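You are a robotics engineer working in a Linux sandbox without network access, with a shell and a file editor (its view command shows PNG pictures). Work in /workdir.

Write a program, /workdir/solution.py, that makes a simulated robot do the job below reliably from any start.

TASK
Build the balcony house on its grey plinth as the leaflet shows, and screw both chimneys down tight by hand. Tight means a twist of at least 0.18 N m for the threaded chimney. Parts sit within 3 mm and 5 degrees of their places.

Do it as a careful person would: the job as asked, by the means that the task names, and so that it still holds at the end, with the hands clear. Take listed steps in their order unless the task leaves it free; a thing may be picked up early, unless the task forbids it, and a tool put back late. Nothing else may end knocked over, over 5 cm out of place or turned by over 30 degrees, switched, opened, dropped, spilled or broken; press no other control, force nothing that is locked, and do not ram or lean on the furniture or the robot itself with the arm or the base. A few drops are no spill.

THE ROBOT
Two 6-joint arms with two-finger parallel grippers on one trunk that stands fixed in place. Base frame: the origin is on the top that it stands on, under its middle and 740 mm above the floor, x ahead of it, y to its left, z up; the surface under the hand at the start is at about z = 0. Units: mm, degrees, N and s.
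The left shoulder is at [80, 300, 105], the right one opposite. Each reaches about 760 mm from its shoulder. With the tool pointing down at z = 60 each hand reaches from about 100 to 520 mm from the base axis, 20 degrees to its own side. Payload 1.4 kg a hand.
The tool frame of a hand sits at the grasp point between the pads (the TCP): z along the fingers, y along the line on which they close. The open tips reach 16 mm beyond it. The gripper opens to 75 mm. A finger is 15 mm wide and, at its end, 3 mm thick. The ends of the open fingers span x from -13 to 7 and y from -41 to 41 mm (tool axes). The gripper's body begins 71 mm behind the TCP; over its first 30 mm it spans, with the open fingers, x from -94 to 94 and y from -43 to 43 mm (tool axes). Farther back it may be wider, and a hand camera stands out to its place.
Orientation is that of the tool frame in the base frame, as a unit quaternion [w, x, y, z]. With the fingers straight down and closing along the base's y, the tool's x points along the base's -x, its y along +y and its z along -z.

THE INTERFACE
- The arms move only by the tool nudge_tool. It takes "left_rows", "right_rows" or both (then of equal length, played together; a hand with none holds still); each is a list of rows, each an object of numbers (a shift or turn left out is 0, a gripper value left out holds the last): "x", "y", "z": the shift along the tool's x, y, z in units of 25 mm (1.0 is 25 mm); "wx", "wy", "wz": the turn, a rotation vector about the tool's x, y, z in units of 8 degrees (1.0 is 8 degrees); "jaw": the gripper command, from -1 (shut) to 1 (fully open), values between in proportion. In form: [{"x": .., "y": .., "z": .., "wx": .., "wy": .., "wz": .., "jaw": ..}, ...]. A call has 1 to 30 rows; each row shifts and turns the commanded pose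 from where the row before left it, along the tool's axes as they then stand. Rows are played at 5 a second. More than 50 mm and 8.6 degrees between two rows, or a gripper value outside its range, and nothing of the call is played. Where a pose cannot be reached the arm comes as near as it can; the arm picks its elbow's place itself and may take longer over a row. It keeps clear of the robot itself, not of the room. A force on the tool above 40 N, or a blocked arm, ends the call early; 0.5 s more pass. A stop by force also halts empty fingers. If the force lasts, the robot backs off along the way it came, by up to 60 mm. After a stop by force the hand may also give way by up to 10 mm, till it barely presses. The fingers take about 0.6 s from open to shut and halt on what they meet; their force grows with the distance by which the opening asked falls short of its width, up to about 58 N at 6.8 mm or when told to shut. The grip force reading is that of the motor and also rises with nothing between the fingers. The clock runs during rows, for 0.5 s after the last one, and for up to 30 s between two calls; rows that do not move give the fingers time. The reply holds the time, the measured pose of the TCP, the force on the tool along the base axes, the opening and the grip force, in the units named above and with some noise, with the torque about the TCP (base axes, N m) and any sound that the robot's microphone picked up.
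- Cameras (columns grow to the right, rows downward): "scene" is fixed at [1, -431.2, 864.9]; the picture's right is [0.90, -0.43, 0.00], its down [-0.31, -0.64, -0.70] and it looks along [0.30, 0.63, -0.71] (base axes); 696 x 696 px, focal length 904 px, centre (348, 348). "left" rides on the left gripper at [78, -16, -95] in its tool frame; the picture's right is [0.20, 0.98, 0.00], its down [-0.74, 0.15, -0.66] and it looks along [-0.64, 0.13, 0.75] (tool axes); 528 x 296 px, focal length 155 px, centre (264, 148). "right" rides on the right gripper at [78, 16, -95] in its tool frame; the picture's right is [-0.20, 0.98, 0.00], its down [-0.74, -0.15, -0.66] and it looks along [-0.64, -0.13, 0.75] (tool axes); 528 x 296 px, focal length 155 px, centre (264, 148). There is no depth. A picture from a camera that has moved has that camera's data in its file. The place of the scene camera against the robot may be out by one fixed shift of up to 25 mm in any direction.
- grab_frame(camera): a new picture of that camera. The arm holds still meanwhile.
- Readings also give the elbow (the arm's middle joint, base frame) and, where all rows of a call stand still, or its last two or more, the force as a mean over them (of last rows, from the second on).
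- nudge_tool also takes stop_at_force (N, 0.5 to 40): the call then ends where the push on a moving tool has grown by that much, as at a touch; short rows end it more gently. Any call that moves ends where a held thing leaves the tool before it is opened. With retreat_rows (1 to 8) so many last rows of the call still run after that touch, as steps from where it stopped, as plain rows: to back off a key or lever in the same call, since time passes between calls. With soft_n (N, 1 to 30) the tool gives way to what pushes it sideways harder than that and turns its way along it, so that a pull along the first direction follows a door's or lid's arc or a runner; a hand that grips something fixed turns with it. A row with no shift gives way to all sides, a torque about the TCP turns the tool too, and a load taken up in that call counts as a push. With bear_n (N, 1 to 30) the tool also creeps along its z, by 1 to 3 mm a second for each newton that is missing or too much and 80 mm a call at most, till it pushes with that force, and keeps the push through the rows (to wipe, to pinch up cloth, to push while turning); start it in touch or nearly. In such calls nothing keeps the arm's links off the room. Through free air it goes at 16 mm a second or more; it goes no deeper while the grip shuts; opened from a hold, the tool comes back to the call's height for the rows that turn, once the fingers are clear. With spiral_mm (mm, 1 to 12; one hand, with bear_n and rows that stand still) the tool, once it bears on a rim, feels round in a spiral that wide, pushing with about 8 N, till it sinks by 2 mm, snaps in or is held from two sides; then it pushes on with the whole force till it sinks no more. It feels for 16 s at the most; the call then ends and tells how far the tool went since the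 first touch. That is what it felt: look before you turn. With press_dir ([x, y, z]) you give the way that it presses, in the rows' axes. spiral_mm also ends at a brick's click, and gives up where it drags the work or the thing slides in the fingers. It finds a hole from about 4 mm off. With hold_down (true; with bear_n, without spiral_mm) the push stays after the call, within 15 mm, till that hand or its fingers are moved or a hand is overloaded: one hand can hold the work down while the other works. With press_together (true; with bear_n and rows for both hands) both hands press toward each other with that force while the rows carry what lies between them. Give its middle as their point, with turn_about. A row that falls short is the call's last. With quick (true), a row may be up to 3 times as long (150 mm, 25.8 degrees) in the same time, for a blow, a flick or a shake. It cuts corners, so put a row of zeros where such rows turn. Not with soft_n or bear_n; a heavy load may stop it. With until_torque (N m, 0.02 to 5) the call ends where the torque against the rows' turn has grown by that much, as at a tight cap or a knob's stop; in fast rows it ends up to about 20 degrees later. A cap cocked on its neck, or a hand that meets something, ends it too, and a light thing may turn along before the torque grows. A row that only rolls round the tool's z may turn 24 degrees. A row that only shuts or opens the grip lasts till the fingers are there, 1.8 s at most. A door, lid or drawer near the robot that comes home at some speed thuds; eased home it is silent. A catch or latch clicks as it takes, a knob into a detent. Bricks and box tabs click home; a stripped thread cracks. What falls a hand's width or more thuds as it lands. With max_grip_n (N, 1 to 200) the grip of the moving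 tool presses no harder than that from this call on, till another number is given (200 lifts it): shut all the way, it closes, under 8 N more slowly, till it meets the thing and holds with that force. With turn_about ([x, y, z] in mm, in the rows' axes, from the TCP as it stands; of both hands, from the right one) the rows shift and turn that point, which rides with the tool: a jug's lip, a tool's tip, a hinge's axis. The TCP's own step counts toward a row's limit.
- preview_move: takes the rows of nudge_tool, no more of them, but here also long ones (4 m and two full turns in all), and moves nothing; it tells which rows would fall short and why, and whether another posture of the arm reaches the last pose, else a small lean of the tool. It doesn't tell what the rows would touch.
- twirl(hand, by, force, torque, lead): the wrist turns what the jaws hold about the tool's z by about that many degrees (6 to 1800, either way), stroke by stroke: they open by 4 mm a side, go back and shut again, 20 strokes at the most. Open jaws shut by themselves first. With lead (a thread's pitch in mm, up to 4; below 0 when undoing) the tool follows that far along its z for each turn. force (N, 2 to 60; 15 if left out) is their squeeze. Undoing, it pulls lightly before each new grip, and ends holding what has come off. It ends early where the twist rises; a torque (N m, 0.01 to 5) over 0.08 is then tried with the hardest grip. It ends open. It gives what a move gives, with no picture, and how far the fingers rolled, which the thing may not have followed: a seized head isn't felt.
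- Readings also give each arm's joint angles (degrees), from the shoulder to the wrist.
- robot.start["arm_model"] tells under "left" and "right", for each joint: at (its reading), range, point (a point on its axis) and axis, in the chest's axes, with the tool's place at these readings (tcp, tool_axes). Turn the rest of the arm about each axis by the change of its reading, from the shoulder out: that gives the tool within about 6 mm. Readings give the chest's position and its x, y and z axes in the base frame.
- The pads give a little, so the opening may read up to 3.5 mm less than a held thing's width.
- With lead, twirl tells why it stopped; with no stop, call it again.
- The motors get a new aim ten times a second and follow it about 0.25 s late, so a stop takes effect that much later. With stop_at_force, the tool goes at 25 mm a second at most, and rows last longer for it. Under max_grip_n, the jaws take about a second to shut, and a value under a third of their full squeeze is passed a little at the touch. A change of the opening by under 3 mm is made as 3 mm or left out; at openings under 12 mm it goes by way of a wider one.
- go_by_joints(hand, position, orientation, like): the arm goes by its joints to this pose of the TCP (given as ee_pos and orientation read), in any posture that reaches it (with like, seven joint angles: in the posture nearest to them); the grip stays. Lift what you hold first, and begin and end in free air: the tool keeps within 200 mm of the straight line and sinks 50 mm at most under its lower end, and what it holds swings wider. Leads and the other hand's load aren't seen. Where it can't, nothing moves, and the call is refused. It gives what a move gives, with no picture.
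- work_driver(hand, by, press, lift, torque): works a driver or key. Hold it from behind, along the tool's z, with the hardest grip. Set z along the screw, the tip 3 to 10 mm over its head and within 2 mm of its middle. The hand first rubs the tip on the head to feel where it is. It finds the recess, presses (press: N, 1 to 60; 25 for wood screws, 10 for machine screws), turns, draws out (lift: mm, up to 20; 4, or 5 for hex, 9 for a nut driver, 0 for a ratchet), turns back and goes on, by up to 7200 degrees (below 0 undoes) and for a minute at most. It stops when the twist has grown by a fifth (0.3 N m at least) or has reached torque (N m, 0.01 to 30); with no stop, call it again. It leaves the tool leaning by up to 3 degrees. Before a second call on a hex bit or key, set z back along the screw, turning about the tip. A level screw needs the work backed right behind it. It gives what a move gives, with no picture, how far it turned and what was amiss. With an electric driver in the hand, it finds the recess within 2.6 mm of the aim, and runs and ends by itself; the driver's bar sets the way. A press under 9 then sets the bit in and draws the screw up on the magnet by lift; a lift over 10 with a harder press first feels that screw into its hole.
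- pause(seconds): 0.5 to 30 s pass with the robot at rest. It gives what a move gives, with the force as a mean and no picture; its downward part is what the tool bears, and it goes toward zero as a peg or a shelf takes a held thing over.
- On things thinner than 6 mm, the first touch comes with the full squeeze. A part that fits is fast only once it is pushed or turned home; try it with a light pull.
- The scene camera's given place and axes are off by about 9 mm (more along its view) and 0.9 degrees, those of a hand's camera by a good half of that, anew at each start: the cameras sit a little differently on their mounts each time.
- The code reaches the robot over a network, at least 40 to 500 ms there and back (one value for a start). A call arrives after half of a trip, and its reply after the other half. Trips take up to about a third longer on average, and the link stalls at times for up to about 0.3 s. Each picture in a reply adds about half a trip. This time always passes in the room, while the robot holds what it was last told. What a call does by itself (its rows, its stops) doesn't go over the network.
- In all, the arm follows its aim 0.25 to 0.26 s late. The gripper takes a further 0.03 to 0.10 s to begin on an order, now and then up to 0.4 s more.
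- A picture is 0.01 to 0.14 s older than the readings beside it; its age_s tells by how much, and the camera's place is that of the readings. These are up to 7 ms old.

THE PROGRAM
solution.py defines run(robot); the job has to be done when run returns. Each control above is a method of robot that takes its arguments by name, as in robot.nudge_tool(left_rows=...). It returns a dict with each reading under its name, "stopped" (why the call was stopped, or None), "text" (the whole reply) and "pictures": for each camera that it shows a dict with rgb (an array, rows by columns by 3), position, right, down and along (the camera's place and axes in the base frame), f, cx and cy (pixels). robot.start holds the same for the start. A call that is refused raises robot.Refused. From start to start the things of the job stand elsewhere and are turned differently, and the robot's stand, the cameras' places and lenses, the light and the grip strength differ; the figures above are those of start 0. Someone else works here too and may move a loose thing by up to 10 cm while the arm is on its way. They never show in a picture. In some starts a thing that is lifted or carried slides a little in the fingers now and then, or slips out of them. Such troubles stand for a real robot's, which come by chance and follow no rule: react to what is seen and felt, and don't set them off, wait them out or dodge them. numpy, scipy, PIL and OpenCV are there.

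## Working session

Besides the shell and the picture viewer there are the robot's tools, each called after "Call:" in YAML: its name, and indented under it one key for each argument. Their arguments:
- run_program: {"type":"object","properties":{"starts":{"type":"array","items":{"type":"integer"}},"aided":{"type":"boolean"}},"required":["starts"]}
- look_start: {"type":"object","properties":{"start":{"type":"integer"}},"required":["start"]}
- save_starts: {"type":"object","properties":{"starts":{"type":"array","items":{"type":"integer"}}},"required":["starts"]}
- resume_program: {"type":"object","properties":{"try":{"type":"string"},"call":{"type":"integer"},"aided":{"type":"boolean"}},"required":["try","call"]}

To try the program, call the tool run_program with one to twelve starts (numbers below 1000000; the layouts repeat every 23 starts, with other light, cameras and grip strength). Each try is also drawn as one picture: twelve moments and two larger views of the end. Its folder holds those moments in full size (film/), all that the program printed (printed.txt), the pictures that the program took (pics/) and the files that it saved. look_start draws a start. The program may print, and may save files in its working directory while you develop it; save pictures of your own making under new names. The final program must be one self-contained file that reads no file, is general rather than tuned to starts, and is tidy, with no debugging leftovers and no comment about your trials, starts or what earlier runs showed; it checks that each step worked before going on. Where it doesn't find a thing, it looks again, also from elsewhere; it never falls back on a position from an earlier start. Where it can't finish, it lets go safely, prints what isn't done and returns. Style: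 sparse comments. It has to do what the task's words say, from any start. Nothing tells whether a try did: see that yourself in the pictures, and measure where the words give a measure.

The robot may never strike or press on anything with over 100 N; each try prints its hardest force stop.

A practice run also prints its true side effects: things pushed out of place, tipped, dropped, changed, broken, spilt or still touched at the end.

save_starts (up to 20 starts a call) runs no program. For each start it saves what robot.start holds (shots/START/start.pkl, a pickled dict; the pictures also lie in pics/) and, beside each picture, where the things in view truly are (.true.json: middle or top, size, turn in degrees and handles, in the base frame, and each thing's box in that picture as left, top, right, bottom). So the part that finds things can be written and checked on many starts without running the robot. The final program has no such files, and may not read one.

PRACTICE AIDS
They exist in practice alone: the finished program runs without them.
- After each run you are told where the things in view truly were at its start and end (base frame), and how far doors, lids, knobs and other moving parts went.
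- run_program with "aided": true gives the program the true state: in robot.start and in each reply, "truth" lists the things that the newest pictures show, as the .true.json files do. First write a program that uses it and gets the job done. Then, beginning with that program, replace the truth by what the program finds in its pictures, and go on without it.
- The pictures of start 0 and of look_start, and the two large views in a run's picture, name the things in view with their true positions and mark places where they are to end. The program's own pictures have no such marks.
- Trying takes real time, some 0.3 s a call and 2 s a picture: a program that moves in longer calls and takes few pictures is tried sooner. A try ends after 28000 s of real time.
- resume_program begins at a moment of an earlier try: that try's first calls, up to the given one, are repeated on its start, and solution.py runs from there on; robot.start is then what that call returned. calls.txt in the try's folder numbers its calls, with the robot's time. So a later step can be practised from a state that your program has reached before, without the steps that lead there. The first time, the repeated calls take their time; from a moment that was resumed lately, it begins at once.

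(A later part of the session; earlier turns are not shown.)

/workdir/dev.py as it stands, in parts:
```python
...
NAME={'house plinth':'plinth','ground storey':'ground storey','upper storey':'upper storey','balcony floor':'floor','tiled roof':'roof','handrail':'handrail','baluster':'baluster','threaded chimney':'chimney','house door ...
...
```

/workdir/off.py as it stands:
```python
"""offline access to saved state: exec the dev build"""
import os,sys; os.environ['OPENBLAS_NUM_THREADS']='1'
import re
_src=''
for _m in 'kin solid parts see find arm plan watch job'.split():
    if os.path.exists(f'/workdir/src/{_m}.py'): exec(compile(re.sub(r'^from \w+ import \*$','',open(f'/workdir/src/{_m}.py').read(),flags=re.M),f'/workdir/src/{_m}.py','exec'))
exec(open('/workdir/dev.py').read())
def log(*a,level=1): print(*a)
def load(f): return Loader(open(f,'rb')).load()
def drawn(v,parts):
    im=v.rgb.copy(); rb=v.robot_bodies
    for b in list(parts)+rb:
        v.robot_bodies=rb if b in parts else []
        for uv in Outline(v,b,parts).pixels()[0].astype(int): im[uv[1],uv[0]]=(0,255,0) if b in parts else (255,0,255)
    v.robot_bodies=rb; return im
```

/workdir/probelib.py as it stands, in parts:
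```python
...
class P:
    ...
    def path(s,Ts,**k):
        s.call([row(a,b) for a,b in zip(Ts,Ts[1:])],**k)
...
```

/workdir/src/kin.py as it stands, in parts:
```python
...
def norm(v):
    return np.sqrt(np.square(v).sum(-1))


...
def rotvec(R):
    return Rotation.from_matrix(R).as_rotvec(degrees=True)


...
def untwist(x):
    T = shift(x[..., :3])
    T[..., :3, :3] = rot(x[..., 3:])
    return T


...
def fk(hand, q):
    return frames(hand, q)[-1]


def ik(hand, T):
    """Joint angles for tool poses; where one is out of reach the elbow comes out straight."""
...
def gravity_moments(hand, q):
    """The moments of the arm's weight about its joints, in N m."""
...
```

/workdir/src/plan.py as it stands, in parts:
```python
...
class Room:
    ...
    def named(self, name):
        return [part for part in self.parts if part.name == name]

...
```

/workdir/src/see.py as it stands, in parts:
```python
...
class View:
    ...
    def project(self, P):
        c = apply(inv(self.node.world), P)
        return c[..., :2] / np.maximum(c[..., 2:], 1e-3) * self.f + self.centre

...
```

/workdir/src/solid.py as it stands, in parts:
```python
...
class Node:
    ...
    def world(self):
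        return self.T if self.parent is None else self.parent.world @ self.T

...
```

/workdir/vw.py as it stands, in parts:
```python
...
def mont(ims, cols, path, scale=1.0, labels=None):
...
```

Call:
run_program:
  starts: [1,3,4]
  aided: true

```text
start 1: the program ran to its end; ended at 401 s after 314 calls; force stops 0; side effects: none; picture: runs/016_start1/film.png
truly, at the start (base frame, mm): house plinth middle [384.0, -216.0, 106.0], turned -91.0 degrees; ground storey middle [114.0, -7.0, 35.0], turned 96.0 degrees; balcony floor middle [348.0, 7.0, 9.0], turned -92.0 degrees; upper storey middle [498.0, -169.0, 36.0], turned -94.0 degrees; tiled roof middle [513.0, 127.0, 18.0], turned 30.0 degrees; house door middle [430.0, -405.0, 38.0], turned -90.0 degrees; balcony shutter middle [430.0, -347.0, 38.0], turned -90.0 degrees; balcony shutter middle [430.0, -463.0, 38.0], turned -90.0 degrees; baluster middle [557.0, -494.0, 20.0], turned 163.0 degrees; baluster middle [497.0, -320.0, 20.0], turned -62.0 degrees; baluster middle [271.0, -176.0, 20.0], turned -49.0 degrees; baluster middle [605.0, -444.0, 20.0], turned 168.0 degrees; handrail middle [338.0, 185.0, 6.0], turned 119.0 degrees; threaded chimney middle [244.0, -223.0, 15.0], turned 150.0 degrees; threaded chimney middle [285.0, -363.0, 15.0], turned 92.0 degrees; lacquer tin middle [490.0, 345.0, 31.0], turned -90.0 degrees
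truly, at the end (base frame, mm): house plinth middle [384.0, -216.0, 106.0], turned -91.0 degrees; ground storey middle [114.0, -7.0, 35.0], turned 96.0 degrees; balcony floor middle [348.0, 7.0, 9.0], turned -92.0 degrees; upper storey middle [498.0, -169.0, 36.0], turned -94.0 degrees; tiled roof middle [513.0, 127.0, 18.0], turned 30.0 degrees; house door middle [430.0, -405.0, 38.0], turned -90.0 degrees; balcony shutter middle [430.0, -347.0, 38.0], turned -90.0 degrees; balcony shutter middle [430.0, -463.0, 38.0], turned -90.0 degrees; baluster middle [557.0, -494.0, 20.0], turned 163.0 degrees; baluster middle [497.0, -320.0, 20.0], turned -62.0 degrees; baluster middle [271.0, -176.0, 20.0], turned -49.0 degrees; baluster middle [605.0, -444.0, 20.0], turned 168.0 degrees; handrail middle [338.0, 185.0, 6.0], turned 119.0 degrees; threaded chimney middle [244.0, -223.0, 15.0], turned 150.0 degrees; threaded chimney middle [285.0, -363.0, 15.0], turned 92.0 degrees; bus bonnet middle [222.0, -605.0, 14.0], turned -90.0 degrees

start 3: the program ran to its end; ended at 394 s after 314 calls; force stops 0; side effects: none; picture: runs/016_start3/film.png
truly, at the start (base frame, mm): house plinth middle [365.0, -190.0, 106.0], turned 2.0 degrees; ground storey middle [171.0, 199.0, 35.0], turned 72.0 degrees; balcony floor middle [268.0, 33.0, 9.0], turned 18.0 degrees; upper storey middle [479.0, 11.0, 36.0], turned -97.0 degrees; tiled roof middle [373.0, 252.0, 18.0], turned -73.0 degrees; house door middle [430.0, -405.0, 38.0], turned -90.0 degrees; balcony shutter middle [430.0, -347.0, 38.0], turned -90.0 degrees; balcony shutter middle [430.0, -463.0, 38.0], turned -90.0 degrees; baluster middle [299.0, -288.0, 20.0], turned -50.0 degrees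; baluster middle [314.0, -343.0, 20.0], turned 97.0 degrees; baluster middle [509.0, -256.0, 20.0], turned 107.0 degrees; baluster middle [534.0, -494.0, 20.0], turned 97.0 degrees; handrail middle [418.0, -13.0, 6.0], turned -90.0 degrees; threaded chimney middle [170.0, -194.0, 15.0], turned -61.0 degrees; threaded chimney middle [221.0, -168.0, 15.0], turned -138.0 degrees; lacquer tin middle [490.0, 345.0, 31.0], turned -90.0 degrees
truly, at the end (base frame, mm): house plinth middle [365.0, -190.0, 106.0], turned 2.0 degrees; ground storey middle [171.0, 199.0, 35.0], turned 72.0 degrees; balcony floor middle [268.0, 33.0, 9.0], turned 18.0 degrees; upper storey middle [479.0, 11.0, 36.0], turned -97.0 degrees; tiled roof middle [373.0, 252.0, 18.0], turned -73.0 degrees; house door middle [430.0, -405.0, 38.0], turned -90.0 degrees; balcony shutter middle [430.0, -347.0, 38.0], turned -90.0 degrees; balcony shutter middle [430.0, -463.0, 38.0], turned -90.0 degrees; baluster middle [299.0, -288.0, 20.0], turned -50.0 degrees; baluster middle [314.0, -343.0, 20.0], turned 97.0 degrees; baluster middle [509.0, -256.0, 20.0], turned 107.0 degrees; baluster middle [534.0, -494.0, 20.0], turned 97.0 degrees; handrail middle [418.0, -13.0, 6.0], turned -90.0 degrees; threaded chimney middle [170.0, -194.0, 15.0], turned -61.0 degrees; threaded chimney middle [221.0, -168.0, 15.0], turned -138.0 degrees; leaflet middle [639.0, -200.0, 133.0], turned -90.0 degrees

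start 4: the program ran to its end; ended at 493 s after 314 calls; force stops 0; side effects: none; picture: runs/016_start4/film.png
truly, at the start (base frame, mm): house plinth middle [412.0, -196.0, 106.0], turned -105.0 degrees; ground storey middle [182.0, 181.0, 35.0], turned 90.0 degrees; balcony floor middle [296.0, 1.0, 9.0], turned -93.0 degrees; upper storey middle [470.0, 23.0, 36.0], turned -88.0 degrees; tiled roof middle [364.0, 216.0, 18.0], turned -112.0 degrees; house door middle [430.0, -405.0, 38.0], turned -90.0 degrees; balcony shutter middle [430.0, -347.0, 38.0], turned -90.0 degrees; balcony shutter middle [430.0, -463.0, 38.0], turned -90.0 degrees; baluster middle [277.0, -355.0, 20.0], turned 152.0 degrees; baluster middle [258.0, -182.0, 20.0], turned 43.0 degrees; baluster middle [319.0, -390.0, 6.0], turned -90.0 degrees; baluster middle [228.0, -251.0, 20.0], turned 45.0 degrees; handrail middle [416.0, 24.0, 6.0], turned 88.0 degrees; threaded chimney middle [161.0, -108.0, 15.0], turned 101.0 degrees; threaded chimney middle [218.0, -349.0, 15.0], turned -124.0 degrees; lacquer tin middle [490.0, 345.0, 31.0], turned -90.0 degrees
truly, at the end (base frame, mm): house plinth middle [412.0, -196.0, 106.0], turned -105.0 degrees; balcony floor middle [296.0, 1.0, 9.0], turned -93.0 degrees; upper storey middle [470.0, 23.0, 36.0], turned -88.0 degrees; tiled roof middle [364.0, 216.0, 18.0], turned -112.0 degrees; house door middle [430.0, -405.0, 38.0], turned -90.0 degrees; balcony shutter middle [430.0, -347.0, 38.0], turned -90.0 degrees; balcony shutter middle [430.0, -463.0, 38.0], turned -90.0 degrees; baluster middle [277.0, -355.0, 20.0], turned 152.0 degrees; baluster middle [258.0, -182.0, 20.0], turned 43.0 degrees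; baluster middle [319.0, -390.0, 6.0], turned -90.0 degrees; baluster middle [228.0, -251.0, 20.0], turned 45.0 degrees; handrail middle [416.0, 24.0, 6.0], turned 88.0 degrees; threaded chimney middle [161.0, -108.0, 15.0], turned 101.0 degrees; threaded chimney middle [218.0, -349.0, 15.0], turned -124.0 degrees; leaflet middle [621.0, -215.0, 133.0], turned -89.0 degrees; bus bonnet middle [222.0, -605.0, 14.0], turned -90.0 degrees
```

```bash
cd /workdir; cat > an8.py <<'E'
import pickle,numpy as np,sys
sys.path.insert(0,'src')
from kin import *
np.set_printoptions(precision=2,suppress=True,linewidth=200,sign=' ')
for s in (1,3,4):
    L=pickle.load(open(f'runs/016_start{s}/fr.pkl','rb'))
    print(s,'cuts',sum(l['cut'] for l in L))
    if s==1:
        for l in L[15:30]: print(f"{l['tag']:7s}",'dcmd',l['cmd'][-1]-l['cmd'][0],'dq',l['q']-l['q0'],'lead',l['cmd'][-1]-l['q'])
    lead=np.array([l['cmd'][-1]-l['q'] for l in L]); dq=np.array([l['q']-l['q0'] for l in L]); G=gravity_moments('left',np.array([l['q'] for l in L])); tag=np.array([l['tag'] for l in L])
    for j in range(6):
        o=[]
        for sel in (tag=='travel',(tag!='travel')&(abs(dq[:,j])>1.5),(tag!='travel')&(abs(dq[:,j])<1.5)):
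            m=(abs(dq[:,j])>0.3)&sel; d=np.sign(dq[m,j]); A=np.c_[np.ones(m.sum()),d]
            if j in (1,2,3,4): A=np.c_[A,G[m,j],d*abs(G[m,j])]
            c=np.linalg.lstsq(A,lead[m,j],rcond=None)[0]; o.append(f"{c} sd {np.std(lead[m,j]-A@c):.2f}")
        st=abs(dq[:,j])<0.08
        print(j,' | '.join(o),'G',round(G[:,j].mean(),1),'stuck',np.percentile(lead[st,j],[0,100]))
E
python an8.py
```

```text
1 cuts 1
travel  dcmd [ -20.21  -40.95   32.81    2.23  -34.59 -100.15] dq [-20.6  -39.65  32.43   2.19 -34.03 -99.61] lead [ 0.12  0.26 -2.84  2.74 -0.09 -0.17]
z-11    dcmd [ 0.   -0.66  3.14 -2.47  0.    0.  ] dq [-0.09 -0.61  2.9  -1.74 -0.05 -0.08] lead [ 0.2   0.21 -2.61  2.   -0.03 -0.09]
z-3     dcmd [ 0.   -0.16  0.83 -0.67  0.    0.  ] dq [ 0.05 -0.07  0.79 -0.56  0.03 -0.1 ] lead [ 0.15  0.12 -2.57  1.89 -0.06  0.01]
z-14    dcmd [ 0.   -0.66  3.78 -3.12  0.    0.  ] dq [-0.03 -0.66  3.81 -3.3  -0.04 -0.  ] lead [ 0.19  0.12 -2.59  2.07 -0.02  0.01]
z0      dcmd [ 0.  0.  0. -0.  0.  0.] dq [ 0.   -0.    0.03 -0.02  0.    0.  ] lead [ 0.19  0.12 -2.61  2.09 -0.02  0.01]
z15     dcmd [ 0.    0.71 -4.06  3.35  0.    0.  ] dq [ 0.07  0.1  -2.82  2.42  0.04  0.13] lead [ 0.12  0.73 -3.85  3.02 -0.05 -0.13]
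z-7     dcmd [ 0.   -0.36  1.92 -1.56  0.    0.  ] dq [-0.01 -0.06  0.49 -0.79  0.09  0.04] lead [ 0.13  0.43 -2.42  2.25 -0.14 -0.16]
j3      dcmd [ 3. -3.  3. -3. -3.  3.] dq [ 2.32 -2.84  3.18 -2.7  -3.31  2.15] lead [ 0.81  0.27 -2.61  1.95  0.16  0.69]
j3.4    dcmd [ 0.4 -0.4  0.4 -0.4 -0.4  0.4] dq [ 0.64 -0.25  0.26 -0.43 -0.09  0.51] lead [ 0.56  0.13 -2.47  1.98 -0.14  0.57]
j3.8    dcmd [ 0.4 -0.4  0.4 -0.4 -0.4  0.4] dq [ 0.32 -0.67  0.66 -0.6  -0.44  0.19] lead [ 0.65  0.4  -2.73  2.19 -0.1   0.78]
j2.8    dcmd [-1.  1. -1.  1.  1. -1.] dq [-0.6   0.29 -0.09  0.34  0.3  -0.42] lead [ 0.25  1.12 -3.64  2.85  0.6   0.2 ]
j1.8    dcmd [-1.  1. -1.  1.  1. -1.] dq [-0.85  0.93 -0.69  0.75  0.74 -0.75] lead [ 0.1   1.18 -3.96  3.1   0.86 -0.05]
j0.8    dcmd [-1.  1. -1.  1.  1. -1.] dq [-1.18  0.9  -0.86  1.02  0.81 -1.1 ] lead [ 0.29  1.28 -4.1   3.08  1.05  0.05]
j-0.2   dcmd [-1.  1. -1.  1.  1. -1.] dq [-1.06  1.34 -1.45  1.39  1.11 -1.06] lead [ 0.34  0.94 -3.65  2.68  0.94  0.11]
travel  dcmd [ 28.34  -2.59   9.47  -3.74  47.61 109.91] dq [ 28.06  -2.06   8.36  -3.72  47.99 109.23] lead [ 0.63  0.4  -2.54  2.67  0.56  0.79]
0 [ 0.3   0.13] sd 0.20 | [ 0.34  0.27] sd 0.24 | [ 0.31  0.28] sd 0.24 G 0.0 stuck [-0.67  1.23]
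1 [ 0.91 -0.3  -0.05  0.19] sd 0.65 | [ 0.86  0.65 -0.04 -0.04] sd 0.63 | [ 0.7   0.01 -0.01  0.07] sd 0.70 G 4.9 stuck [-0.47  2.26]
2 [-13.31   5.46   1.76  -0.84] sd 0.67 | [-10.17  -0.5    1.21   0.2 ] sd 0.68 | [-9.92  0.41  1.17  0.03] sd 0.61 G 5.5 stuck [-6.09 -1.64]
3 [ 3.21  0.29 -0.28  0.12] sd 0.54 | [ 3.06  0.44 -0.19  0.07] sd 0.41 | [ 2.95  0.32 -0.14  0.  ] sd 0.39 G 0.6 stuck [ 1.62  3.07]
4 [ 0.39  0.34  1.86  2.3 ] sd 0.23 | [ 0.39  0.38  0.42 -0.04] sd 0.23 | [ 0.34  0.25  0.41  0.74] sd 0.25 G -0.1 stuck [-0.45  1.41]
5 [ 0.3   0.54] sd 0.23 | [ 0.3   0.48] sd 0.23 | [ 0.27  0.36] sd 0.23 G 0.0 stuck [-0.48  1.32]
3 cuts 1
0 [ 0.48  0.26] sd 0.22 | [ 0.36  0.18] sd 0.26 | [ 0.37  0.23] sd 0.21 G 0.0 stuck [-0.04  0.92]
1 [ 0.84 -0.07 -0.05  0.14] sd 0.67 | [ 0.9   0.45 -0.04 -0.  ] sd 0.60 | [ 0.77  0.06 -0.03  0.06] sd 0.68 G 4.9 stuck [-0.94  2.79]
2 [-14.55   3.72   2.03  -0.52] sd 0.57 | [-11.43   1.38   1.46  -0.12] sd 0.66 | [-10.39   0.16   1.29   0.08] sd 0.62 G 5.5 stuck [-4.53 -1.53]
3 [ 3.06  0.32 -0.46  0.27] sd 0.49 | [ 2.93  0.45 -0.37  0.18] sd 0.44 | [ 2.78  0.25 -0.19  0.24] sd 0.41 G 0.6 stuck [ 1.47  3.48]
4 [ 0.38  0.32 -0.32  0.38] sd 0.19 | [ 0.31  0.34 -0.07  0.5 ] sd 0.22 | [ 0.35  0.28  0.26  0.59] sd 0.22 G -0.1 stuck [-0.37  1.1 ]
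5 [ 0.44  0.47] sd 0.23 | [ 0.35  0.43] sd 0.33 | [ 0.32  0.35] sd 0.23 G 0.0 stuck [-0.31  1.46]
4 cuts 1
0 [ 0.69  0.2 ] sd 0.40 | [ 0.52  0.17] sd 0.33 | [ 0.56  0.2 ] sd 0.30 G 0.0 stuck [ 0.06  1.31]
1 [ 1.17 -0.48 -0.06  0.24] sd 1.08 | [ 0.94  0.58 -0.05 -0.07] sd 1.27 | [ 1.09 -0.33 -0.05  0.11] sd 1.16 G 4.9 stuck [-1.81  3.76]
2 [-22.89   8.79   3.03  -1.38] sd 1.03 | [-14.12  -1.56   1.47   0.42] sd 1.16 | [-11.05   2.22   0.96  -0.29] sd 1.04 G 5.5 stuck [-9.49 -2.92]
3 [ 5.27  0.4  -0.23 -0.22] sd 0.68 | [ 5.01  0.41  0.06  0.15] sd 0.66 | [ 4.92  0.28  0.03  0.11] sd 0.60 G 0.6 stuck [ 3.47  7.09]
4 [ 0.54  0.46  1.86  2.02] sd 0.31 | [ 0.46  0.27  0.11  0.68] sd 0.25 | [ 0.45  0.36  0.51  0.51] sd 0.27 G -0.1 stuck [-0.38  1.8 ]
5 [ 0.51  0.51] sd 0.40 | [ 0.4   0.47] sd 0.24 | [ 0.45  0.36] sd 0.31 G 0.0 stuck [-0.41  1.4 ]
```

```bash
cd /workdir; cat > an8.py <<'E'
import pickle,numpy as np,sys
sys.path.insert(0,'src')
from kin import *
from scipy.optimize import least_squares
np.set_printoptions(precision=2,suppress=True,linewidth=200,sign=' ')
D={}
for s in (1,3,4):
    L=pickle.load(open(f'runs/016_start{s}/fr.pkl','rb'))
    c=[k for k,l in enumerate(L) if l['cut']][0]; print(s,'cut at',c,L[c]['tag'],L[c]['cmd'][-1],L[c]['q'])
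    L=L[c+1:] if c<150 else L[:c]
    C=fk('left',np.array([l['cmd'][-1] for l in L])); q=np.array([l['q'] for l in L]); dq=np.array([l['q']-l['q0'] for l in L]); G=gravity_moments('left',q); tag=np.array([l['tag'] for l in L])
    def fit(x,show=False):
        lead=ik('left',untwist(x)@C)-q; R=[]
        for j in range(6):
            m=abs(dq[:,j])>0.3; d=np.sign(dq[m,j]); A=np.c_[np.ones(m.sum()),d]
            if j in (1,2,3,4): A=np.c_[A,G[m,j]-G[m,j].mean(),d*(abs(G[m,j])-abs(G[m,j]).mean())]
            c=np.linalg.lstsq(A,lead[m,j],rcond=None)[0]; r=lead[m,j]-A@c; R.append(r)
            if show: print(j,c,'sd %.2f'%r.std(),'by tag (along dir)',{t:round((r*d)[tag[m]==t].mean(),2) for t in dict.fromkeys(tag) if (tag[m]==t).sum()>8 and t[:2]!='j-'},'stuck',np.percentile(lead[abs(dq[:,j])<0.08,j],[0,100]))
        return np.concatenate(R) if not show else lead
    x=least_squares(fit,np.zeros(6)).x; print('offset',x); lead=fit(x,True); D[s]=(q,dq,lead,tag)
pickle.dump(D,open('fr.pkl','wb'))
E
python an8.py | sed "s/np.str_//g; s/np.float64//g; s/[()']//g"
```

```text
1 cut at 0 up [  0.51  26.72  62.84  90.89  89.65   0.62] [  0.53  24.93  67.43  85.7   89.67   0.53]
offset [  7.87  -0.82 -13.5    0.2   -0.39   1.61]
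0 [-1.69  0.28] sd 0.17 by tag along dir {travel: -0.07, j3: 0.02, j3.4: 0.02, j3.8: -0.02, j2.8: 0.01, j1.8: 0.06, j0.8: 0.01} stuck [-2.49 -1.06]
1 [-0.16  0.48 -0.01  0.06] sd 0.14 by tag along dir {travel: 0.02, z-14: -0.02, j3: 0.06, j3.4: -0.05, j3.8: -0.01, j1.8: -0.01, j0.8: 0.0} stuck [-0.85  0.5 ]
2 [-0.21  0.56  0.02  0.09] sd 0.23 by tag along dir {travel: -0.03, z-11: 0.09, z-3: 0.05, z-14: 0.04, z15: 0.1, z-7: -0.04, j3: -0.01, j3.4: -0.18, j3.8: -0.24, j1.8: 0.05, j0.8: 0.05} stuck [-1.03  1.09]
3 [ 0.09  0.38 -0.1   0.13] sd 0.21 by tag along dir {travel: -0.04, z-11: 0.06, z-3: 0.05, z-14: 0.06, z15: 0.09, z-7: -0.13, j3: 0.04, j3.4: -0.05, j3.8: -0.14, j2.8: -0.08, j1.8: 0.02, j0.8: 0.05} stuck [-0.76  0.22]
4 [ 0.02  0.37 -0.23  0.61] sd 0.20 by tag along dir {travel: 0.09, j3: 0.0, j3.4: 0.02, j3.8: -0.09, j2.8: -0.13, j1.8: 0.05, j0.8: 0.02} stuck [-0.65  0.9 ]
5 [-0.04  0.41] sd 0.20 by tag along dir {travel: 0.13, j3: 0.05, j3.4: -0.05, j3.8: -0.06, j2.8: -0.17, j1.8: -0.01, j0.8: 0.01} stuck [-0.71  0.97]
3 cut at 0 up [  0.53  26.54  62.97  90.95  89.65   0.64] [  0.55  24.69  67.78  87.41  89.66   0.55]
offset [  0.3    0.05 -12.16   0.12  -0.3    0.32]
0 [-0.38  0.24] sd 0.16 by tag along dir {travel: 0.06, j3: -0.05, j3.4: -0.05, j3.8: -0.04, j2.8: 0.03, j1.8: 0.0, j0.8: 0.02} stuck [-0.72 -0.01]
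1 [-0.21  0.47 -0.01  0.05] sd 0.18 by tag along dir {travel: 0.02, z-11: -0.07, z-14: 0.02, j3: 0.0, j3.4: -0.04, j3.8: -0.02, j1.8: 0.02, j0.8: 0.01} stuck [-1.08  0.6 ]
2 [-0.15  0.58  0.14  0.12] sd 0.26 by tag along dir {travel: -0.06, z-11: 0.06, z-3: 0.02, z-14: 0.1, z15: 0.08, z-7: -0.0, j3: 0.03, j3.4: -0.18, j3.8: -0.2, j1.8: 0.04, j0.8: 0.06} stuck [-0.81  1.08]
3 [ 0.08  0.45 -0.2   0.2 ] sd 0.23 by tag along dir {travel: -0.0, z-11: 0.04, z-3: 0.05, z-14: 0.09, z15: 0.04, z-7: -0.06, j3: 0.15, j3.4: -0.02, j3.8: -0.05, j2.8: -0.32, j1.8: -0.03, j0.8: -0.05} stuck [-1.14  0.68]
4 [ 0.03  0.38 -0.37  0.65] sd 0.18 by tag along dir {travel: 0.04, j3: 0.05, j3.4: 0.02, j3.8: -0.11, j2.8: -0.1, j1.8: -0.03, j0.8: 0.01} stuck [-0.65  0.71]
5 [-0.03  0.38] sd 0.21 by tag along dir {travel: 0.1, j3: 0.07, j3.4: 0.02, j3.8: -0.07, j2.8: -0.13, j1.8: 0.01, j0.8: -0.04} stuck [-0.59  0.9 ]
4 cut at 0 up [  0.51  27.31  59.65  93.73  89.53   0.62] [  0.73  24.94  67.91  87.83  89.65   0.61]
offset [  8.96  -1.15 -22.26   0.14  -0.35   2.05]
0 [-2.09  0.21] sd 0.24 by tag along dir {travel: 0.01, j3: -0.05, j3.4: -0.11, j3.8: -0.04, j2.8: 0.05, j1.8: 0.07, j0.8: 0.02} stuck [-2.39 -1.46]
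1 [-0.19  0.47 -0.01  0.05] sd 0.21 by tag along dir {travel: 0.08, z-14: -0.03, j3: 0.06, j3.4: -0.04, j3.8: -0.02, j1.8: -0.02, j0.8: -0.02} stuck [-0.92  0.63]
2 [-0.17  0.59 -0.    0.12] sd 0.30 by tag along dir {travel: 0.04, z-11: 0.08, z-3: 0.07, z-14: 0.12, z15: 0.05, z-7: -0.02, j3: -0.05, j3.4: -0.23, j3.8: -0.15, j1.8: -0.07, j0.8: -0.02} stuck [-0.88  1.38]
3 [ 0.04  0.4  -0.01  0.15] sd 0.26 by tag along dir {travel: -0.14, z-11: 0.07, z-3: 0.08, z-14: 0.11, z15: 0.07, z-7: -0.08, j3: 0.07, j3.4: -0.05, j3.8: -0.01, j1.8: -0.05, j0.8: 0.03} stuck [-1.13  0.97]
4 [ 0.01  0.45 -0.17  0.56] sd 0.21 by tag along dir {travel: 0.1, j3: -0.03, j3.4: -0.03, j3.8: -0.08, j1.8: 0.03, j0.8: -0.01} stuck [-0.65  0.95]
5 [-0.08  0.41] sd 0.26 by tag along dir {travel: 0.11, j3: 0.11, j3.4: 0.03, j3.8: 0.0, j2.8: -0.19, j1.8: -0.01, j0.8: -0.06} stuck [-0.68  0.72]
```

```bash
cd /workdir; for s in 1 3 7 8; do echo "== $s"; grep -v '^     [a-z]' runs/015_start$s/log.txt | tr -s ' ' | grep -E 'SETBACK|STOPPED|LEG' | sed 's/ cpu[0-9]*//; s/pinch//' | cut -c1-105 | head -22; done; ls runs/015*/views_*.pkl | tr '\n' ' ' | sed 's/runs.015_start//g'
```

```text
== 1
[79 167s] LEG upper storey right [ 179.31 -755.58]  [ 0. 0. 54.] lean 42.0 [ 1. 15.58 0. ]
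[99 199s] STOPPED stopped in row 1 (right hand): the force on the tool passed its limit at 64 N (the read
[101 200s] SETBACK the upper storey is not where it was
[130 249s] LEG ground storey left [144.93 -61.62]  [-42. 1.65 54. ] lean 7.0 [ 2. 30.77 0. ]
[153 281s] LEG ground storey right final  [54. 1.65 52. ] lean 56.0 [ 0. 16.17 0. ]
[184 324s] LEG door right final  [ 0. 0. 56.] lean 56.0 [ 0. 16.69 0. ]
[219 358s] LEG floor right final  [ 0. -37.5 17.2] lean 35.0 [ 0. 16.2 0. ]
[252 390s] LEG upper storey left [255.54 79.96]  [ 0. -6. 36.] lean 90.0 [ 5. 48.94 0. ]
[255 400s] SETBACK the upper storey is not where it was
[284 470s] LEG upper storey left [142.99 94.46]  [ 0. 0. 54.] lean 45.0 [ 1. 29.05 0. ]
[287 490s] SETBACK the upper storey is not where it was
[390 768s] LEG upper storey right [105.45 -11.37]  [ 0. -6. 36.] lean 90.0 [ 4. 45.62 0. ]
[403 797s] STOPPED stopped in row 11 (right hand): the held thing left the tool; the commanded pose is no
[403 797s] SETBACK the right arm was held up on its way
[471 986s] LEG upper storey left [181.1 142.16]  [ 0. 0. 54.] lean 0.0 [ 2. 30.91 0. ]
[475 995s] SETBACK the upper storey is not where it was
[488 1024s] LEG upper storey left [148.91 5.75]  [ 0. -6. 36.] lean 90.0 [ 5. 47.69 0. ]
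[490 1036s] SETBACK the upper storey is not where it was
[504 1062s] SETBACK neither hand can get at the upper storey or its place
[509 1082s] SETBACK neither hand can get at the upper storey or its place
[513 1094s] SETBACK neither hand can get at the upper storey or its place
[517 1104s] SETBACK neither hand can get at the upper storey or its place
== 3
[101 175s] LEG ground storey right final  [-42. 1.65 54. ] lean 63.0 [ 0. 18.39 0. ]
[113 199s] STOPPED stopped in row 15 (right hand): the held thing left the tool; the commanded pose is no
[113 199s] SETBACK the right arm was held up on its way
[137 267s] SETBACK found no way to bring the ground storey to its place
[137 267s] LEG ground storey left [ 53.5 -107.6]  [-45. 8. 35.] lean 90.0 [ 5. 43.75 0. ]
[139 278s] SETBACK the ground storey is not where it was
[161 331s] LEG ground storey left [198.24 215.25]  [-45. 8. 35.] lean 90.0 [ 5. 47.06 0. ]
[163 339s] SETBACK the ground storey is not where it was
[221 494s] LEG ground storey right [ 169.76 -507.83]  [45. -6. 35.] lean 90.0 [ 5. 47.73 0. ]
[231 523s] SETBACK the ground storey is not where it was
[242 548s] LEG ground storey left [226.1 202.17]  [-45. 8. 35.] lean 90.0 [ 5. 30.73 0. ]
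[252 569s] STOPPED stopped in row 3 (left hand): the force on the tool passed its limit at 48 N (the read
[252 569s] SETBACK the left hand was stopped
[254 571s] LEG ground storey right [ 262.87 -554.22]  [45. -6. 35.] lean 90.0 [ 7. 48.44 0. ]
[264 587s] SETBACK a part has been moved
[266 590s] LEG ground storey right [ 227.24 -510.84]  [45. -6. 35.] lean 90.0 [ 6. 48.32 0. ]
[280 610s] SETBACK the right arm was held up on its way
[291 622s] LEG ground storey right [ 117.14 -587.94]  [45. 8. 35.] lean 90.0 [ 6. 45.43 0. ]
[312 642s] LEG ground storey right [ 132.05 -553.57]  [-45. 8. 35.] lean 90.0 [ 4. 44.05 0. ]
[332 665s] LEG ground storey right [207.55 187.89]  [-45. 8. 35.] lean 90.0 [ 1. 30.54 0. ]
[337 669s] SETBACK the ground storey is not where it was
[344 679s] LEG ground storey right [ 126.59 -769.7 ]  [-45. 8. 35.] lean 90.0 [ 3. 30.96 0. ]
== 7
[86 160s] LEG ground storey right final  [-42. 1.65 54. ] lean 63.0 [ 0. 15.59 0. ]
[124 200s] LEG door right final  [ 0. 0. 56.] lean 56.0 [ 0. 16.31 0. ]
[156 230s] LEG floor right [ 149.57 -629.86]  [ 0. -37.5 14.6] lean 7.0 [ 1. 30.57 0. ]
[168 244s] STOPPED stopped in row 5 (right hand): the held thing left the tool; the commanded pose is now
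[168 244s] SETBACK the floor slipped out of the fingers
[183 273s] LEG floor left [245.46 28.67]  [ 0. -37.5 14.6] lean 7.0 [ 1. 30.22 0. ]
[208 300s] LEG floor right final  [ 0. -37.5 17.2] lean 35.0 [ 0. 16.24 0. ]
[239 336s] SETBACK the floor has slid in the fingers, or the house has moved
[250 351s] SETBACK the floor is not where it was
[285 421s] LEG floor right [ 128.05 -494.61]  [ 0. -37.5 14.6] lean 7.0 [ 2. 32.17 0. ]
[292 430s] SETBACK the floor is not where it was
[307 458s] LEG floor right final  [ 0. -37.5 17.2] lean 35.0 [ 0. 16.11 0. ]
[314 468s] SETBACK the floor is not where it was
[338 515s] SETBACK neither hand can get at the floor or its place
[342 526s] SETBACK neither hand can get at the floor or its place
[345 533s] SETBACK neither hand can get at the floor or its place
[348 539s] SETBACK neither hand can get at the floor or its place
[352 548s] SETBACK neither hand can get at the floor or its place
[357 557s] SETBACK neither hand can get at the floor or its place
[360 564s] SETBACK neither hand can get at the floor or its place
[364 574s] SETBACK neither hand can get at the floor or its place
[368 582s] SETBACK neither hand can get at the floor or its place
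== 8
[90 208s] LEG ground storey left final  [-54. 1.65 52. ] lean 56.0 [ 0. 16.06 0. ]
[128 253s] LEG door left final  [ 0. 0. 56.] lean 56.0 [ 0. 16.27 0. ]
[162 286s] LEG floor left final  [ 0. -37.5 17.2] lean 28.0 [ 0. 16.25 0. ]
[196 319s] LEG upper storey left [351.78 405.46]  [ 0. 0. 54.] lean 0.0 [ 2. 30.81 0. ]
[208 334s] STOPPED stopped in row 6 (left hand): the held thing left the tool; the commanded pose is now 
[208 334s] SETBACK the upper storey slipped out of the fingers
[261 497s] LEG upper storey left [175.36 699.94]  [ 0. -6. 36.] lean 90.0 [ 2. 32.91 0. ]
[264 511s] SETBACK the upper storey is not where it was
[361 823s] SETBACK the upper storey is not to be found
[443 1084s] SETBACK the upper storey is not to be found
[477 1187s] LEG upper storey left [264.47 -52.83]  [ 0. 8. 36.] lean 90.0 [ 4. 44.09 0. ]
[481 1203s] SETBACK the upper storey is not where it was
[499 1244s] LEG upper storey left [200.9 -84.95]  [ 0. 8. 36.] lean 90.0 [ 5. 47.18 0. ]
[501 1253s] SETBACK the upper storey is not where it was
[596 1524s] SETBACK the upper storey is not to be found
[630 1624s] LEG upper storey left [ 72.65 535.79]  [ 0. -6. 36.] lean 90.0 [ 2. 35.78 0. ]
[641 1644s] STOPPED stopped in row 17 (left hand): the held thing left the tool; the commanded pose is no
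[641 1644s] SETBACK the left arm was held up on its way
[734 1896s] SETBACK the upper storey is not to be found
[754 1956s] LEG upper storey left [230.19 487.88]  [60. 1.65 40. ] lean 21.0 [ 2. 34.85 0. ]
[757 1966s] SETBACK the upper storey is not where it was
[806 2111s] SETBACK neither hand can get at the upper storey or its place
1/views_109.pkl 1/views_268.pkl 1/views_276.pkl 1/views_284.pkl 1/views_302.pkl 1/views_310.pkl 1/views_57.pkl 1/views_58.pkl 16/views_115.pkl 16/views_125.pkl 16/views_136.pkl 16/views_143.pkl 16/views_153.pkl 16/views_160.pkl 16/views_167.pkl 16/views_175.pkl 18/views_486.pkl 19/views_251.pkl 19/views_838.pkl 19/views_846.pkl 19/views_855.pkl 19/views_863.pkl 19/views_873.pkl 19/views_881.pkl 19/views_889.pkl 21/views_760.pkl 21/views_768.pkl 21/views_777.pkl 21/views_788.pkl 21/views_795.pkl 21/views_803.pkl 21/views_812.pkl 21/views_821.pkl 22/views_262.pkl 22/views_52.pkl 22/views_60.pkl 3/views_122.pkl 3/views_130.pkl 3/views_137.pkl 3/views_147.pkl 3/views_154.pkl 3/views_161.pkl 3/views_170.pkl 3/views_177.pkl 5/views_130.pkl 5/views_138.pkl 5/views_515.pkl 7/views_183.pkl 7/views_264.pkl 7/views_271.pkl 7/views_278.pkl 7/views_285.pkl 7/views_307.pkl 7/views_330.pkl 7/views_338.pkl 8/views_220.pkl 8/views_229.pkl 8/views_237.pkl 8/views_245.pkl 8/views_253.pkl 8/views_261.pkl 8/views_277.pkl 8/views_50.pkl 
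```

```bash
cd /workdir; cat > fallen.py <<'E'
exec(open('off.py').read())
def crop(v,im,p,r,size=230):
    uv=v.project(np.array(p,float)); k=size/2/(r*v.f/norm(p-v.eye))
    return cv2.warpAffine(im,np.array([[k,0,size/2-uv[0]*k],[0,k,size/2-uv[1]*k]]),(size,size),flags=cv2.INTER_CUBIC)
CASES=[(1,109,'upper storey'),(1,268,'upper storey'),(3,122,'ground storey'),(8,220,'upper storey'),(16,115,'ground storey'),(7,264,'floor'),(7,330,'floor'),(5,130,'ground storey')]
if __name__=='__main__':
  ims=[];lab=[]
  for s,n,name in CASES:
    job,views,truth=load(f'runs/015_start{s}/views_{n}.pkl')
    t=[t for t in truth if NAME.get(t['name'])==name]
    p=np.array(t[0]['centre']) if t else job.hints[-1]
    print(s,n,t and {k:t[0][k] for k in t[0] if k in('centre','yaw','tilt')},'hint',job.hints,[ (q.middle,rotvec(q.world[:3,:3])) for q in job.named(name)])
    for v in views: ims.append(crop(v,drawn(v,job.named(name)) if 0 else v.rgb,p,130)); lab.append(f'{s}:{n}')
  mont(ims,8,'v/a.png',1,lab)
E
python fallen.py
```

```text
1 109 {'centre': [129.0, -769.0, 23.0], 'yaw': 81.0, 'tilt': 90} hint [array([ 179.31, -755.58,    0.  ])] [(array([478.81, 354.21,  69.74]), array([-82.93,  59.49,  82.98]))]
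1 268 [] hint [array([478.81, 354.21,   0.  ])] []
3 122 {'centre': [279.0, 218.0, 70.0], 'yaw': 85.0, 'tilt': 90} hint [array([223.15, 162.32,   0.  ])] []
8 220 {'centre': [460.0, 419.0, 28.0], 'yaw': -77.0, 'tilt': 83} hint [array([424.5 , 420.02,   0.  ])] []
16 115 {'centre': [334.0, 209.0, 23.0], 'yaw': 2.0, 'tilt': 90} hint [array([357.86, 111.1 ,   0.  ])] [(array([394.41, 620.49,  23.26]), array([ 59.34, -83.16, -83.26]))]
7 264 {'centre': [339.0, -638.0, 29.0], 'yaw': -22.0, 'tilt': 26} hint [array([ 350.21, -662.4 ,    0.  ])] []
7 330 {'centre': [339.0, -659.0, 18.0], 'yaw': -25.0, 'tilt': 6} hint [array([ 343.19, -662.05,    0.  ])] []
5 130 {'centre': [288.0, 40.0, 23.0], 'yaw': -98.0, 'tilt': 90} hint [array([199.3 ,  22.52,   0.  ]), array([175.13, 115.68,   0.  ]), array([245.06,  50.69,   0.  ]), array([286.34,  93.82,   0.  ])] [(array([282.73,  39.22,  23.25]), array([-65.72,  75.21, -75.13]))]
```

View /workdir/v/a.png

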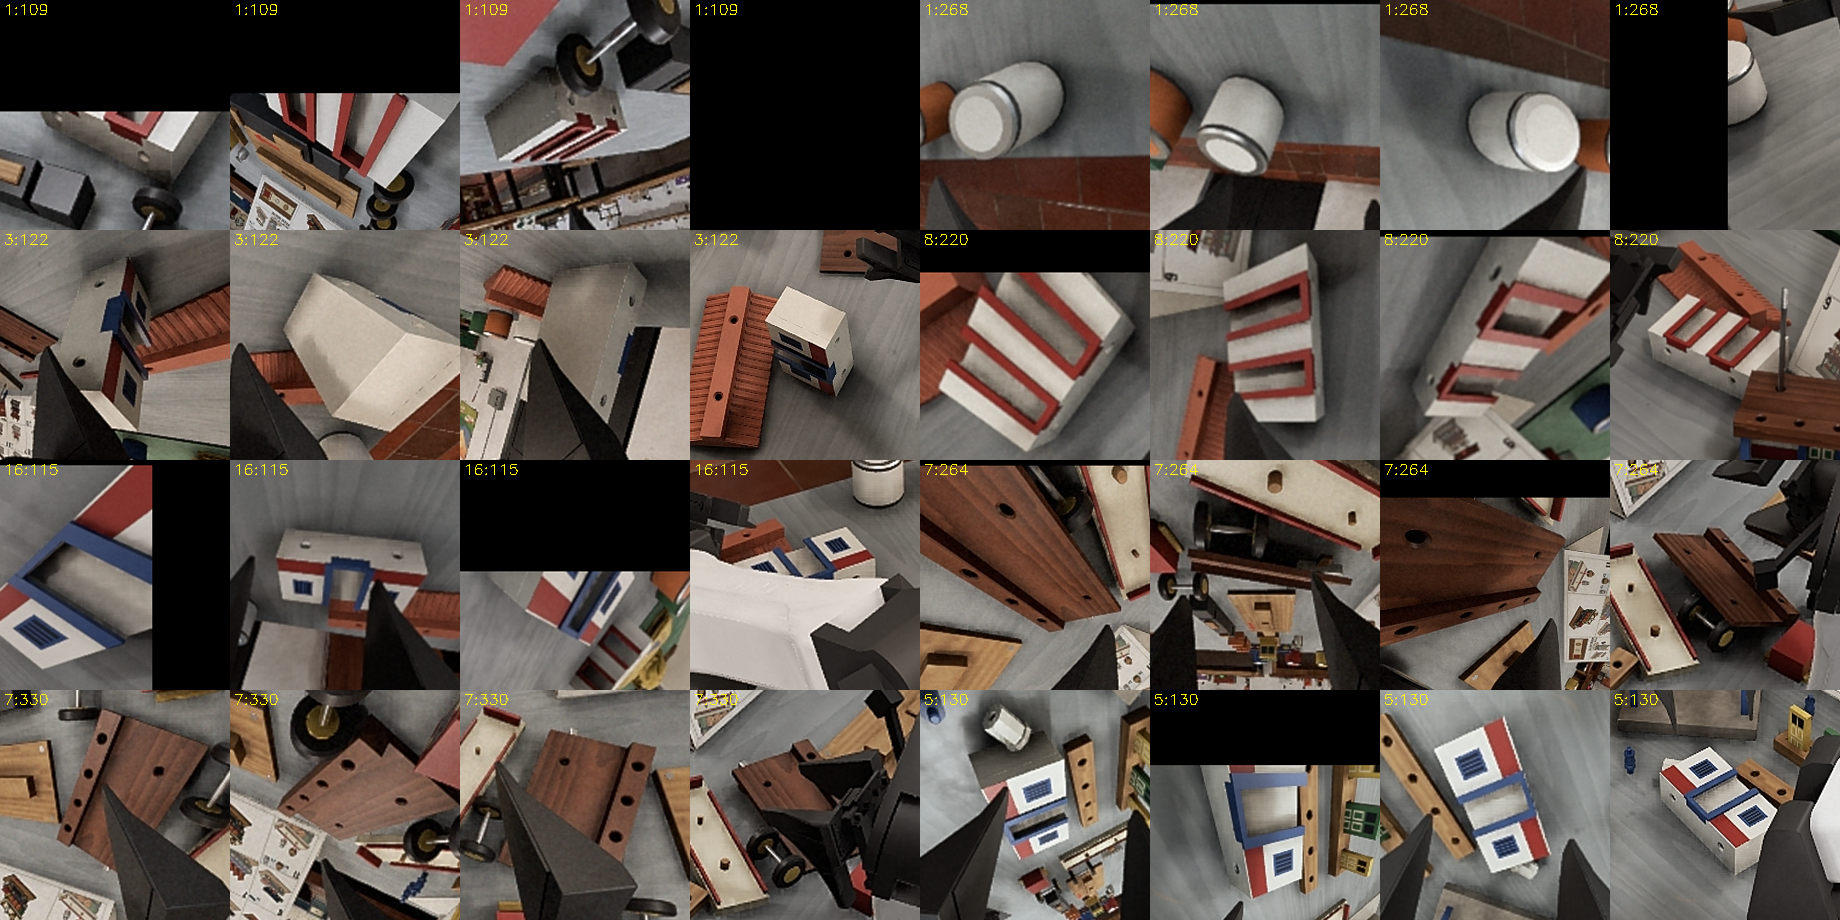

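```bash
cd /workdir; grep -h -E 'STOPPED|HEARD' runs/015*/log.txt | sed 's/^\[[^]]*\] //; s/[0-9.]\+/N/g; s/left hand/H/; s/right hand/H/' | sort | uniq -c | sort -rn | cut -c1-330 | head -14; python - <<'E'
import pickle,numpy as np,sys
sys.path.insert(0,'src')
from kin import *
np.set_printoptions(precision=2,suppress=True,linewidth=200,sign=' ')
B=np.array([0.25,0.48,0.57,0.40,0.39,0.40])
for s in (0,1,4,5,14,16):
  for h in ('left','right'):
    L=pickle.load(open(f'runs/006_start{s}/log_{h}.pkl','rb'))
    C=np.array([l['cmd'] for l in L]); q=ik(h,np.array([l['T'] for l in L])); dq=np.diff(q,axis=0); lead=(ik(h,C)-q)[1:]
    r=np.where(abs(dq)>0.5,lead-np.sign(dq)*B,np.nan)
    print(s,h,np.nanmedian(r,0),np.nanstd(r,0))
E
```

```text
    360 HEARD stops so far: N, the hardest at N N
     21 HEARD H out of reach, approached as far as the arm can: row N (row N: joint N at its end (N is at the shoulder); short by N mm and N degrees)
     10 STOPPED stopped in row N (H): the torque grew by the amount asked; the commanded pose is now the measured one
     10 STOPPED stopped in row N (H): the held thing left the tool; the commanded pose is now the measured one
      6 HEARD heard: thud
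      2 STOPPED stopped in row N (H): the force on the tool passed its limit at N N (the readings are from after the stop); the commanded pose is now the measured one
      1 HEARD heard: thud, thud, thud
      1 HEARD H out of reach, approached as far as the arm can: row N (row N: the arm can't take that pose from this posture; short by N mm and N degrees)
0 left [-0.2   1.61 -4.58  2.57 -0.07 -0.11] [ 0.55  0.48  0.9   0.6   0.35  0.43]
0 right [-0.16  1.64 -5.35  3.53 -0.22  0.04] [ 0.41  0.65  1.13  0.8   0.45  0.54]
1 left [-0.28  1.92 -5.58  3.74 -0.28 -0.2 ] [ 0.32  0.5   0.81  0.52  0.23  0.29]
1 right [ 0.08 -0.33  0.24 -0.09  0.01 -0.1 ] [ 0.3   0.18  0.3   0.34  0.31  0.35]
4 left [-0.22  1.79 -4.67  3.01 -0.27 -0.12] [ 0.32  0.55  0.95  0.64  0.34  0.3 ]
4 right [-0.02 -0.15  0.02  0.04 -0.09 -0.07] [ 0.38  0.5   0.55  0.5   0.29  0.48]
5 left [ 0.01  0.25 -0.22 -0.01 -0.02  0.11] [ 0.33  0.42  0.6   0.49  0.29  0.41]
5 right [-0.25  2.05 -5.85  4.07 -0.23 -0.15] [ 0.37  0.65  1.19  0.88  0.27  0.56]
14 left [-0.05 -0.05  0.16  0.03 -0.11 -0.03] [ 0.37  0.3   0.5   0.44  0.36  0.47]
14 right [-0.26  2.18 -6.17  3.91 -0.15 -0.36] [ 0.32  0.62  1.01  0.67  0.34  0.3 ]
16 left [-0.13  1.99 -5.29  3.55 -0.17 -0.08] [ 0.55  0.48  0.94  0.68  0.59  0.66]
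16 right [ 0.06  1.91 -5.65  3.85  0.04  0.04] [ 0.16  0.59  1.14  0.76  0.28  0.26]
```

```bash
cd /workdir; for s in 2 7 22 18 19 5 16; do grep -v '^     [a-z]' runs/015_start$s/log.txt | tr -s ' ' | grep -B5 -m1 'has slid' | sed "s/ cpu[0-9]*//; s/array//g; s/^/$s /" | cut -c1-190; done; grep -h 'out of reach' runs/015*/log.txt | cut -c1-140 | head -22 | sed 's/HEARD//; s/out of reach, approached as far as the arm can//' ; grep -h '\] stock' runs/015_start{2,11,18,22,19,21}/log.txt | tr -s ' ' | cut -c1-130 | head -30
```

```text
2 [503 742s] at grasp [-0.72 0.26 0.73 0.01 -0.03 0.03] [-0.13 0.84 -0.63]
2 [504 743s] shut 14.9 16 [ 0. 0.75 -0.73]
2 [506 745s] hold handrail [-11.28 0.06 1.5 0.25 -0.17 0.06] -0.18 [1.67 3.19] [([ 0.79, 105.31])]
2 [509 753s] house [-1.19 1.94 -0.49 0.04 0.11 0.25] [0.72 0.72 0.72] [([ 0.8 , 516.23]), ([ 0.65, 646.4 ])]
2 [509 753s] hold handrail [-11.05 -0.03 0.76 0.23 0.23 0.07] -0.22 [2.9] [([ 0.72, 99.61]), ([ 0.79, 113.8 ])]
2 [509 753s] SETBACK the handrail has slid in the fingers, or the house has moved
7 [233 329s] at grasp [ 2.04 0.55 1.04 -1.53 -1.42 2.2 ] [-0.97 0.73 -2.02]
7 [234 330s] shut 19.2 20 [-1.02 0.22 -1.31]
7 [236 332s] hold floor [-1.41 0.07 -0.67 -0.01 4.07 -0.62] 1.38 [1.36 4.07] [([ 0.78, 251.59])]
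7 [239 336s] house [30.32 67.7 0.22 -0.07 0.17 21.86] [0.11 0.11 0.13 0.13 0.27 0.14 0.69] [([ 0.7 , 17.11]), ([ 0.69, 394.82])]
7 [239 336s] hold floor [-1.41 0.01 -0.33 -0.02 5.7 -0.39] 5.66 [4.41] [([ 0.84, 247.79]), ([ 0.89, 163.25])]
7 [239 336s] SETBACK the floor has slid in the fingers, or the house has moved
18 [494 606s] at grasp [ 0.27 0.27 0.13 0.04 -0.09 -0.08] [-0.27 -0.22 -0.19]
18 [495 607s] shut 15.1 16 [-0.76 -0.16 -0.83]
18 [497 608s] hold handrail [19.33 -0.13 -5.25 -0.32 -0.42 -0.04] -1.28 [1.84 2.03 2.86] [([ 0.69, 115.77])]
18 [500 615s] house [ 0.77 1.9 0.96 0.27 -0. -0.42] [0.68 0.68 0.68] [([ 0.74, 447. ]), ([ 0.64, 646.7 ])]
18 [500 615s] hold handrail [19.13 -0.13 -5.73 -0.02 0.04 -0.2 ] 0.16 [3.09] [([ 0.73, 103.89]), ([ 0.79, 115.96])]
18 [500 615s] SETBACK the handrail has slid in the fingers, or the house has moved
5 [405 503s] hold baluster [-0.1 0.09 -0.75 -0.07 -1.42 0. ] -1.42 [1.6] [([ 0.75, 12.35])]
5 [409 506s] house [-0.49 1.57 -0.07 0.1 -0.09 0.04] [0.76] [([ 0.75, 439.99]), ([ 0.77, 550.86])]
5 [409 506s] hold baluster [ 0.47 0.04 -1.54 -0.02 -1.97 -0. ] -1.84 [1.07 0.9 0.83 0.04] [([0.56, 8.86]), ([0.61, 5.77])]
5 [414 509s] house [ 0.22 -0.53 0.17 -0.02 -0.02 0.01] [0.75] [([ 0.72, 472.01]), ([ 0.77, 512.59])]
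5 [414 509s] hold baluster [ 13.76 -0.28 0.43 0.56 -37.14 -0.66] -2.02 [1.09 0.88 1.33 0.39] [([ 0.47, 26.39]), ([0., 0.])]
5 [414 509s] SETBACK the baluster has slid in the fingers, or the house has moved
16 [395 673s] hold upper storey [ 0.26 -0.25 5.99 0.15 -0.86 -0.27] -2.37 [2.42 2.7 ] [([ 0.68, 100.98])]
16 [399 680s] house [-0.31 1.28 0.16 -0.03 -0.03 0.74] [0.79] [([ 0.76, 45.52]), ([ 0.79, 86.31])]
16 [399 680s] hold upper storey [-1.82 -0.29 8.49 0.65 2.71 0.33] 0.84 [3.1] [([ 0.84, 101.17]), ([ 0.41, 276.19])]
16 [404 683s] house [ 0.14 -0.37 -0.08 -0.05 -0.02 -0.39] [0.81] [([ 0.83, 61.7 ]), ([ 0.79, 82.42])]
16 [404 683s] hold upper storey [-1.95 -0.45 9.09 1.91 4.13 0.97] 3.74 [3.51] [([ 0.79, 101.08]), ([ 0.77, 276.52])]
16 [404 683s] SETBACK the upper storey has slid in the fingers, or the house has moved
[2 1s cpu1]  left hand : row 2 (row 2: joint 4 at its end (1 is at the shoulder); short b
[4 4s cpu0]  right hand : row 2 (row 2: joint 4 at its end (1 is at the shoulder); short 
[2 1s cpu0]  left hand : row 2 (row 2: joint 4 at its end (1 is at the shoulder); short b
[4 4s cpu0]  right hand : row 2 (row 2: joint 4 at its end (1 is at the shoulder); short 
[2 1s cpu1]  left hand : row 2 (row 2: joint 4 at its end (1 is at the shoulder); short b
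[4 5s cpu1]  right hand : row 2 (row 2: joint 4 at its end (1 is at the shoulder); short 
[117 195s cpu22]  left hand : row 1 (row 1: the arm can't take that pose from this postur
[2 1s cpu1]  left hand : row 2 (row 2: joint 4 at its end (1 is at the shoulder); short b
[2 2s cpu0]  left hand : row 2 (row 2: joint 4 at its end (1 is at the shoulder); short b
[4 5s cpu0]  right hand : row 2 (row 2: joint 4 at its end (1 is at the shoulder); short 
[2 1s cpu0]  left hand : row 2 (row 2: joint 4 at its end (1 is at the shoulder); short b
[4 4s cpu0]  right hand : row 2 (row 2: joint 4 at its end (1 is at the shoulder); short 
[2 2s cpu1]  left hand : row 2 (row 2: joint 4 at its end (1 is at the shoulder); short b
[4 6s cpu1]  right hand : row 2 (row 2: joint 4 at its end (1 is at the shoulder); short 
[2 1s cpu1]  left hand : row 2 (row 2: joint 4 at its end (1 is at the shoulder); short b
[4 4s cpu1]  right hand : row 2 (row 2: joint 4 at its end (1 is at the shoulder); short 
[280 610s cpu129]  right hand : row 6 (row 6: joint 6 at its end (1 is at the shoulder); 
[4 6s cpu0]  right hand : row 2 (row 2: joint 4 at its end (1 is at the shoulder); short 
[2 1s cpu0]  left hand : row 2 (row 2: joint 4 at its end (1 is at the shoulder); short b
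[4 4s cpu0]  right hand : row 2 (row 2: joint 4 at its end (1 is at the shoulder); short 
[2 1s cpu1]  left hand : row 2 (row 2: joint 4 at its end (1 is at the shoulder); short b
[4 4s cpu1]  right hand : row 2 (row 2: joint 4 at its end (1 is at the shoulder); short 
```

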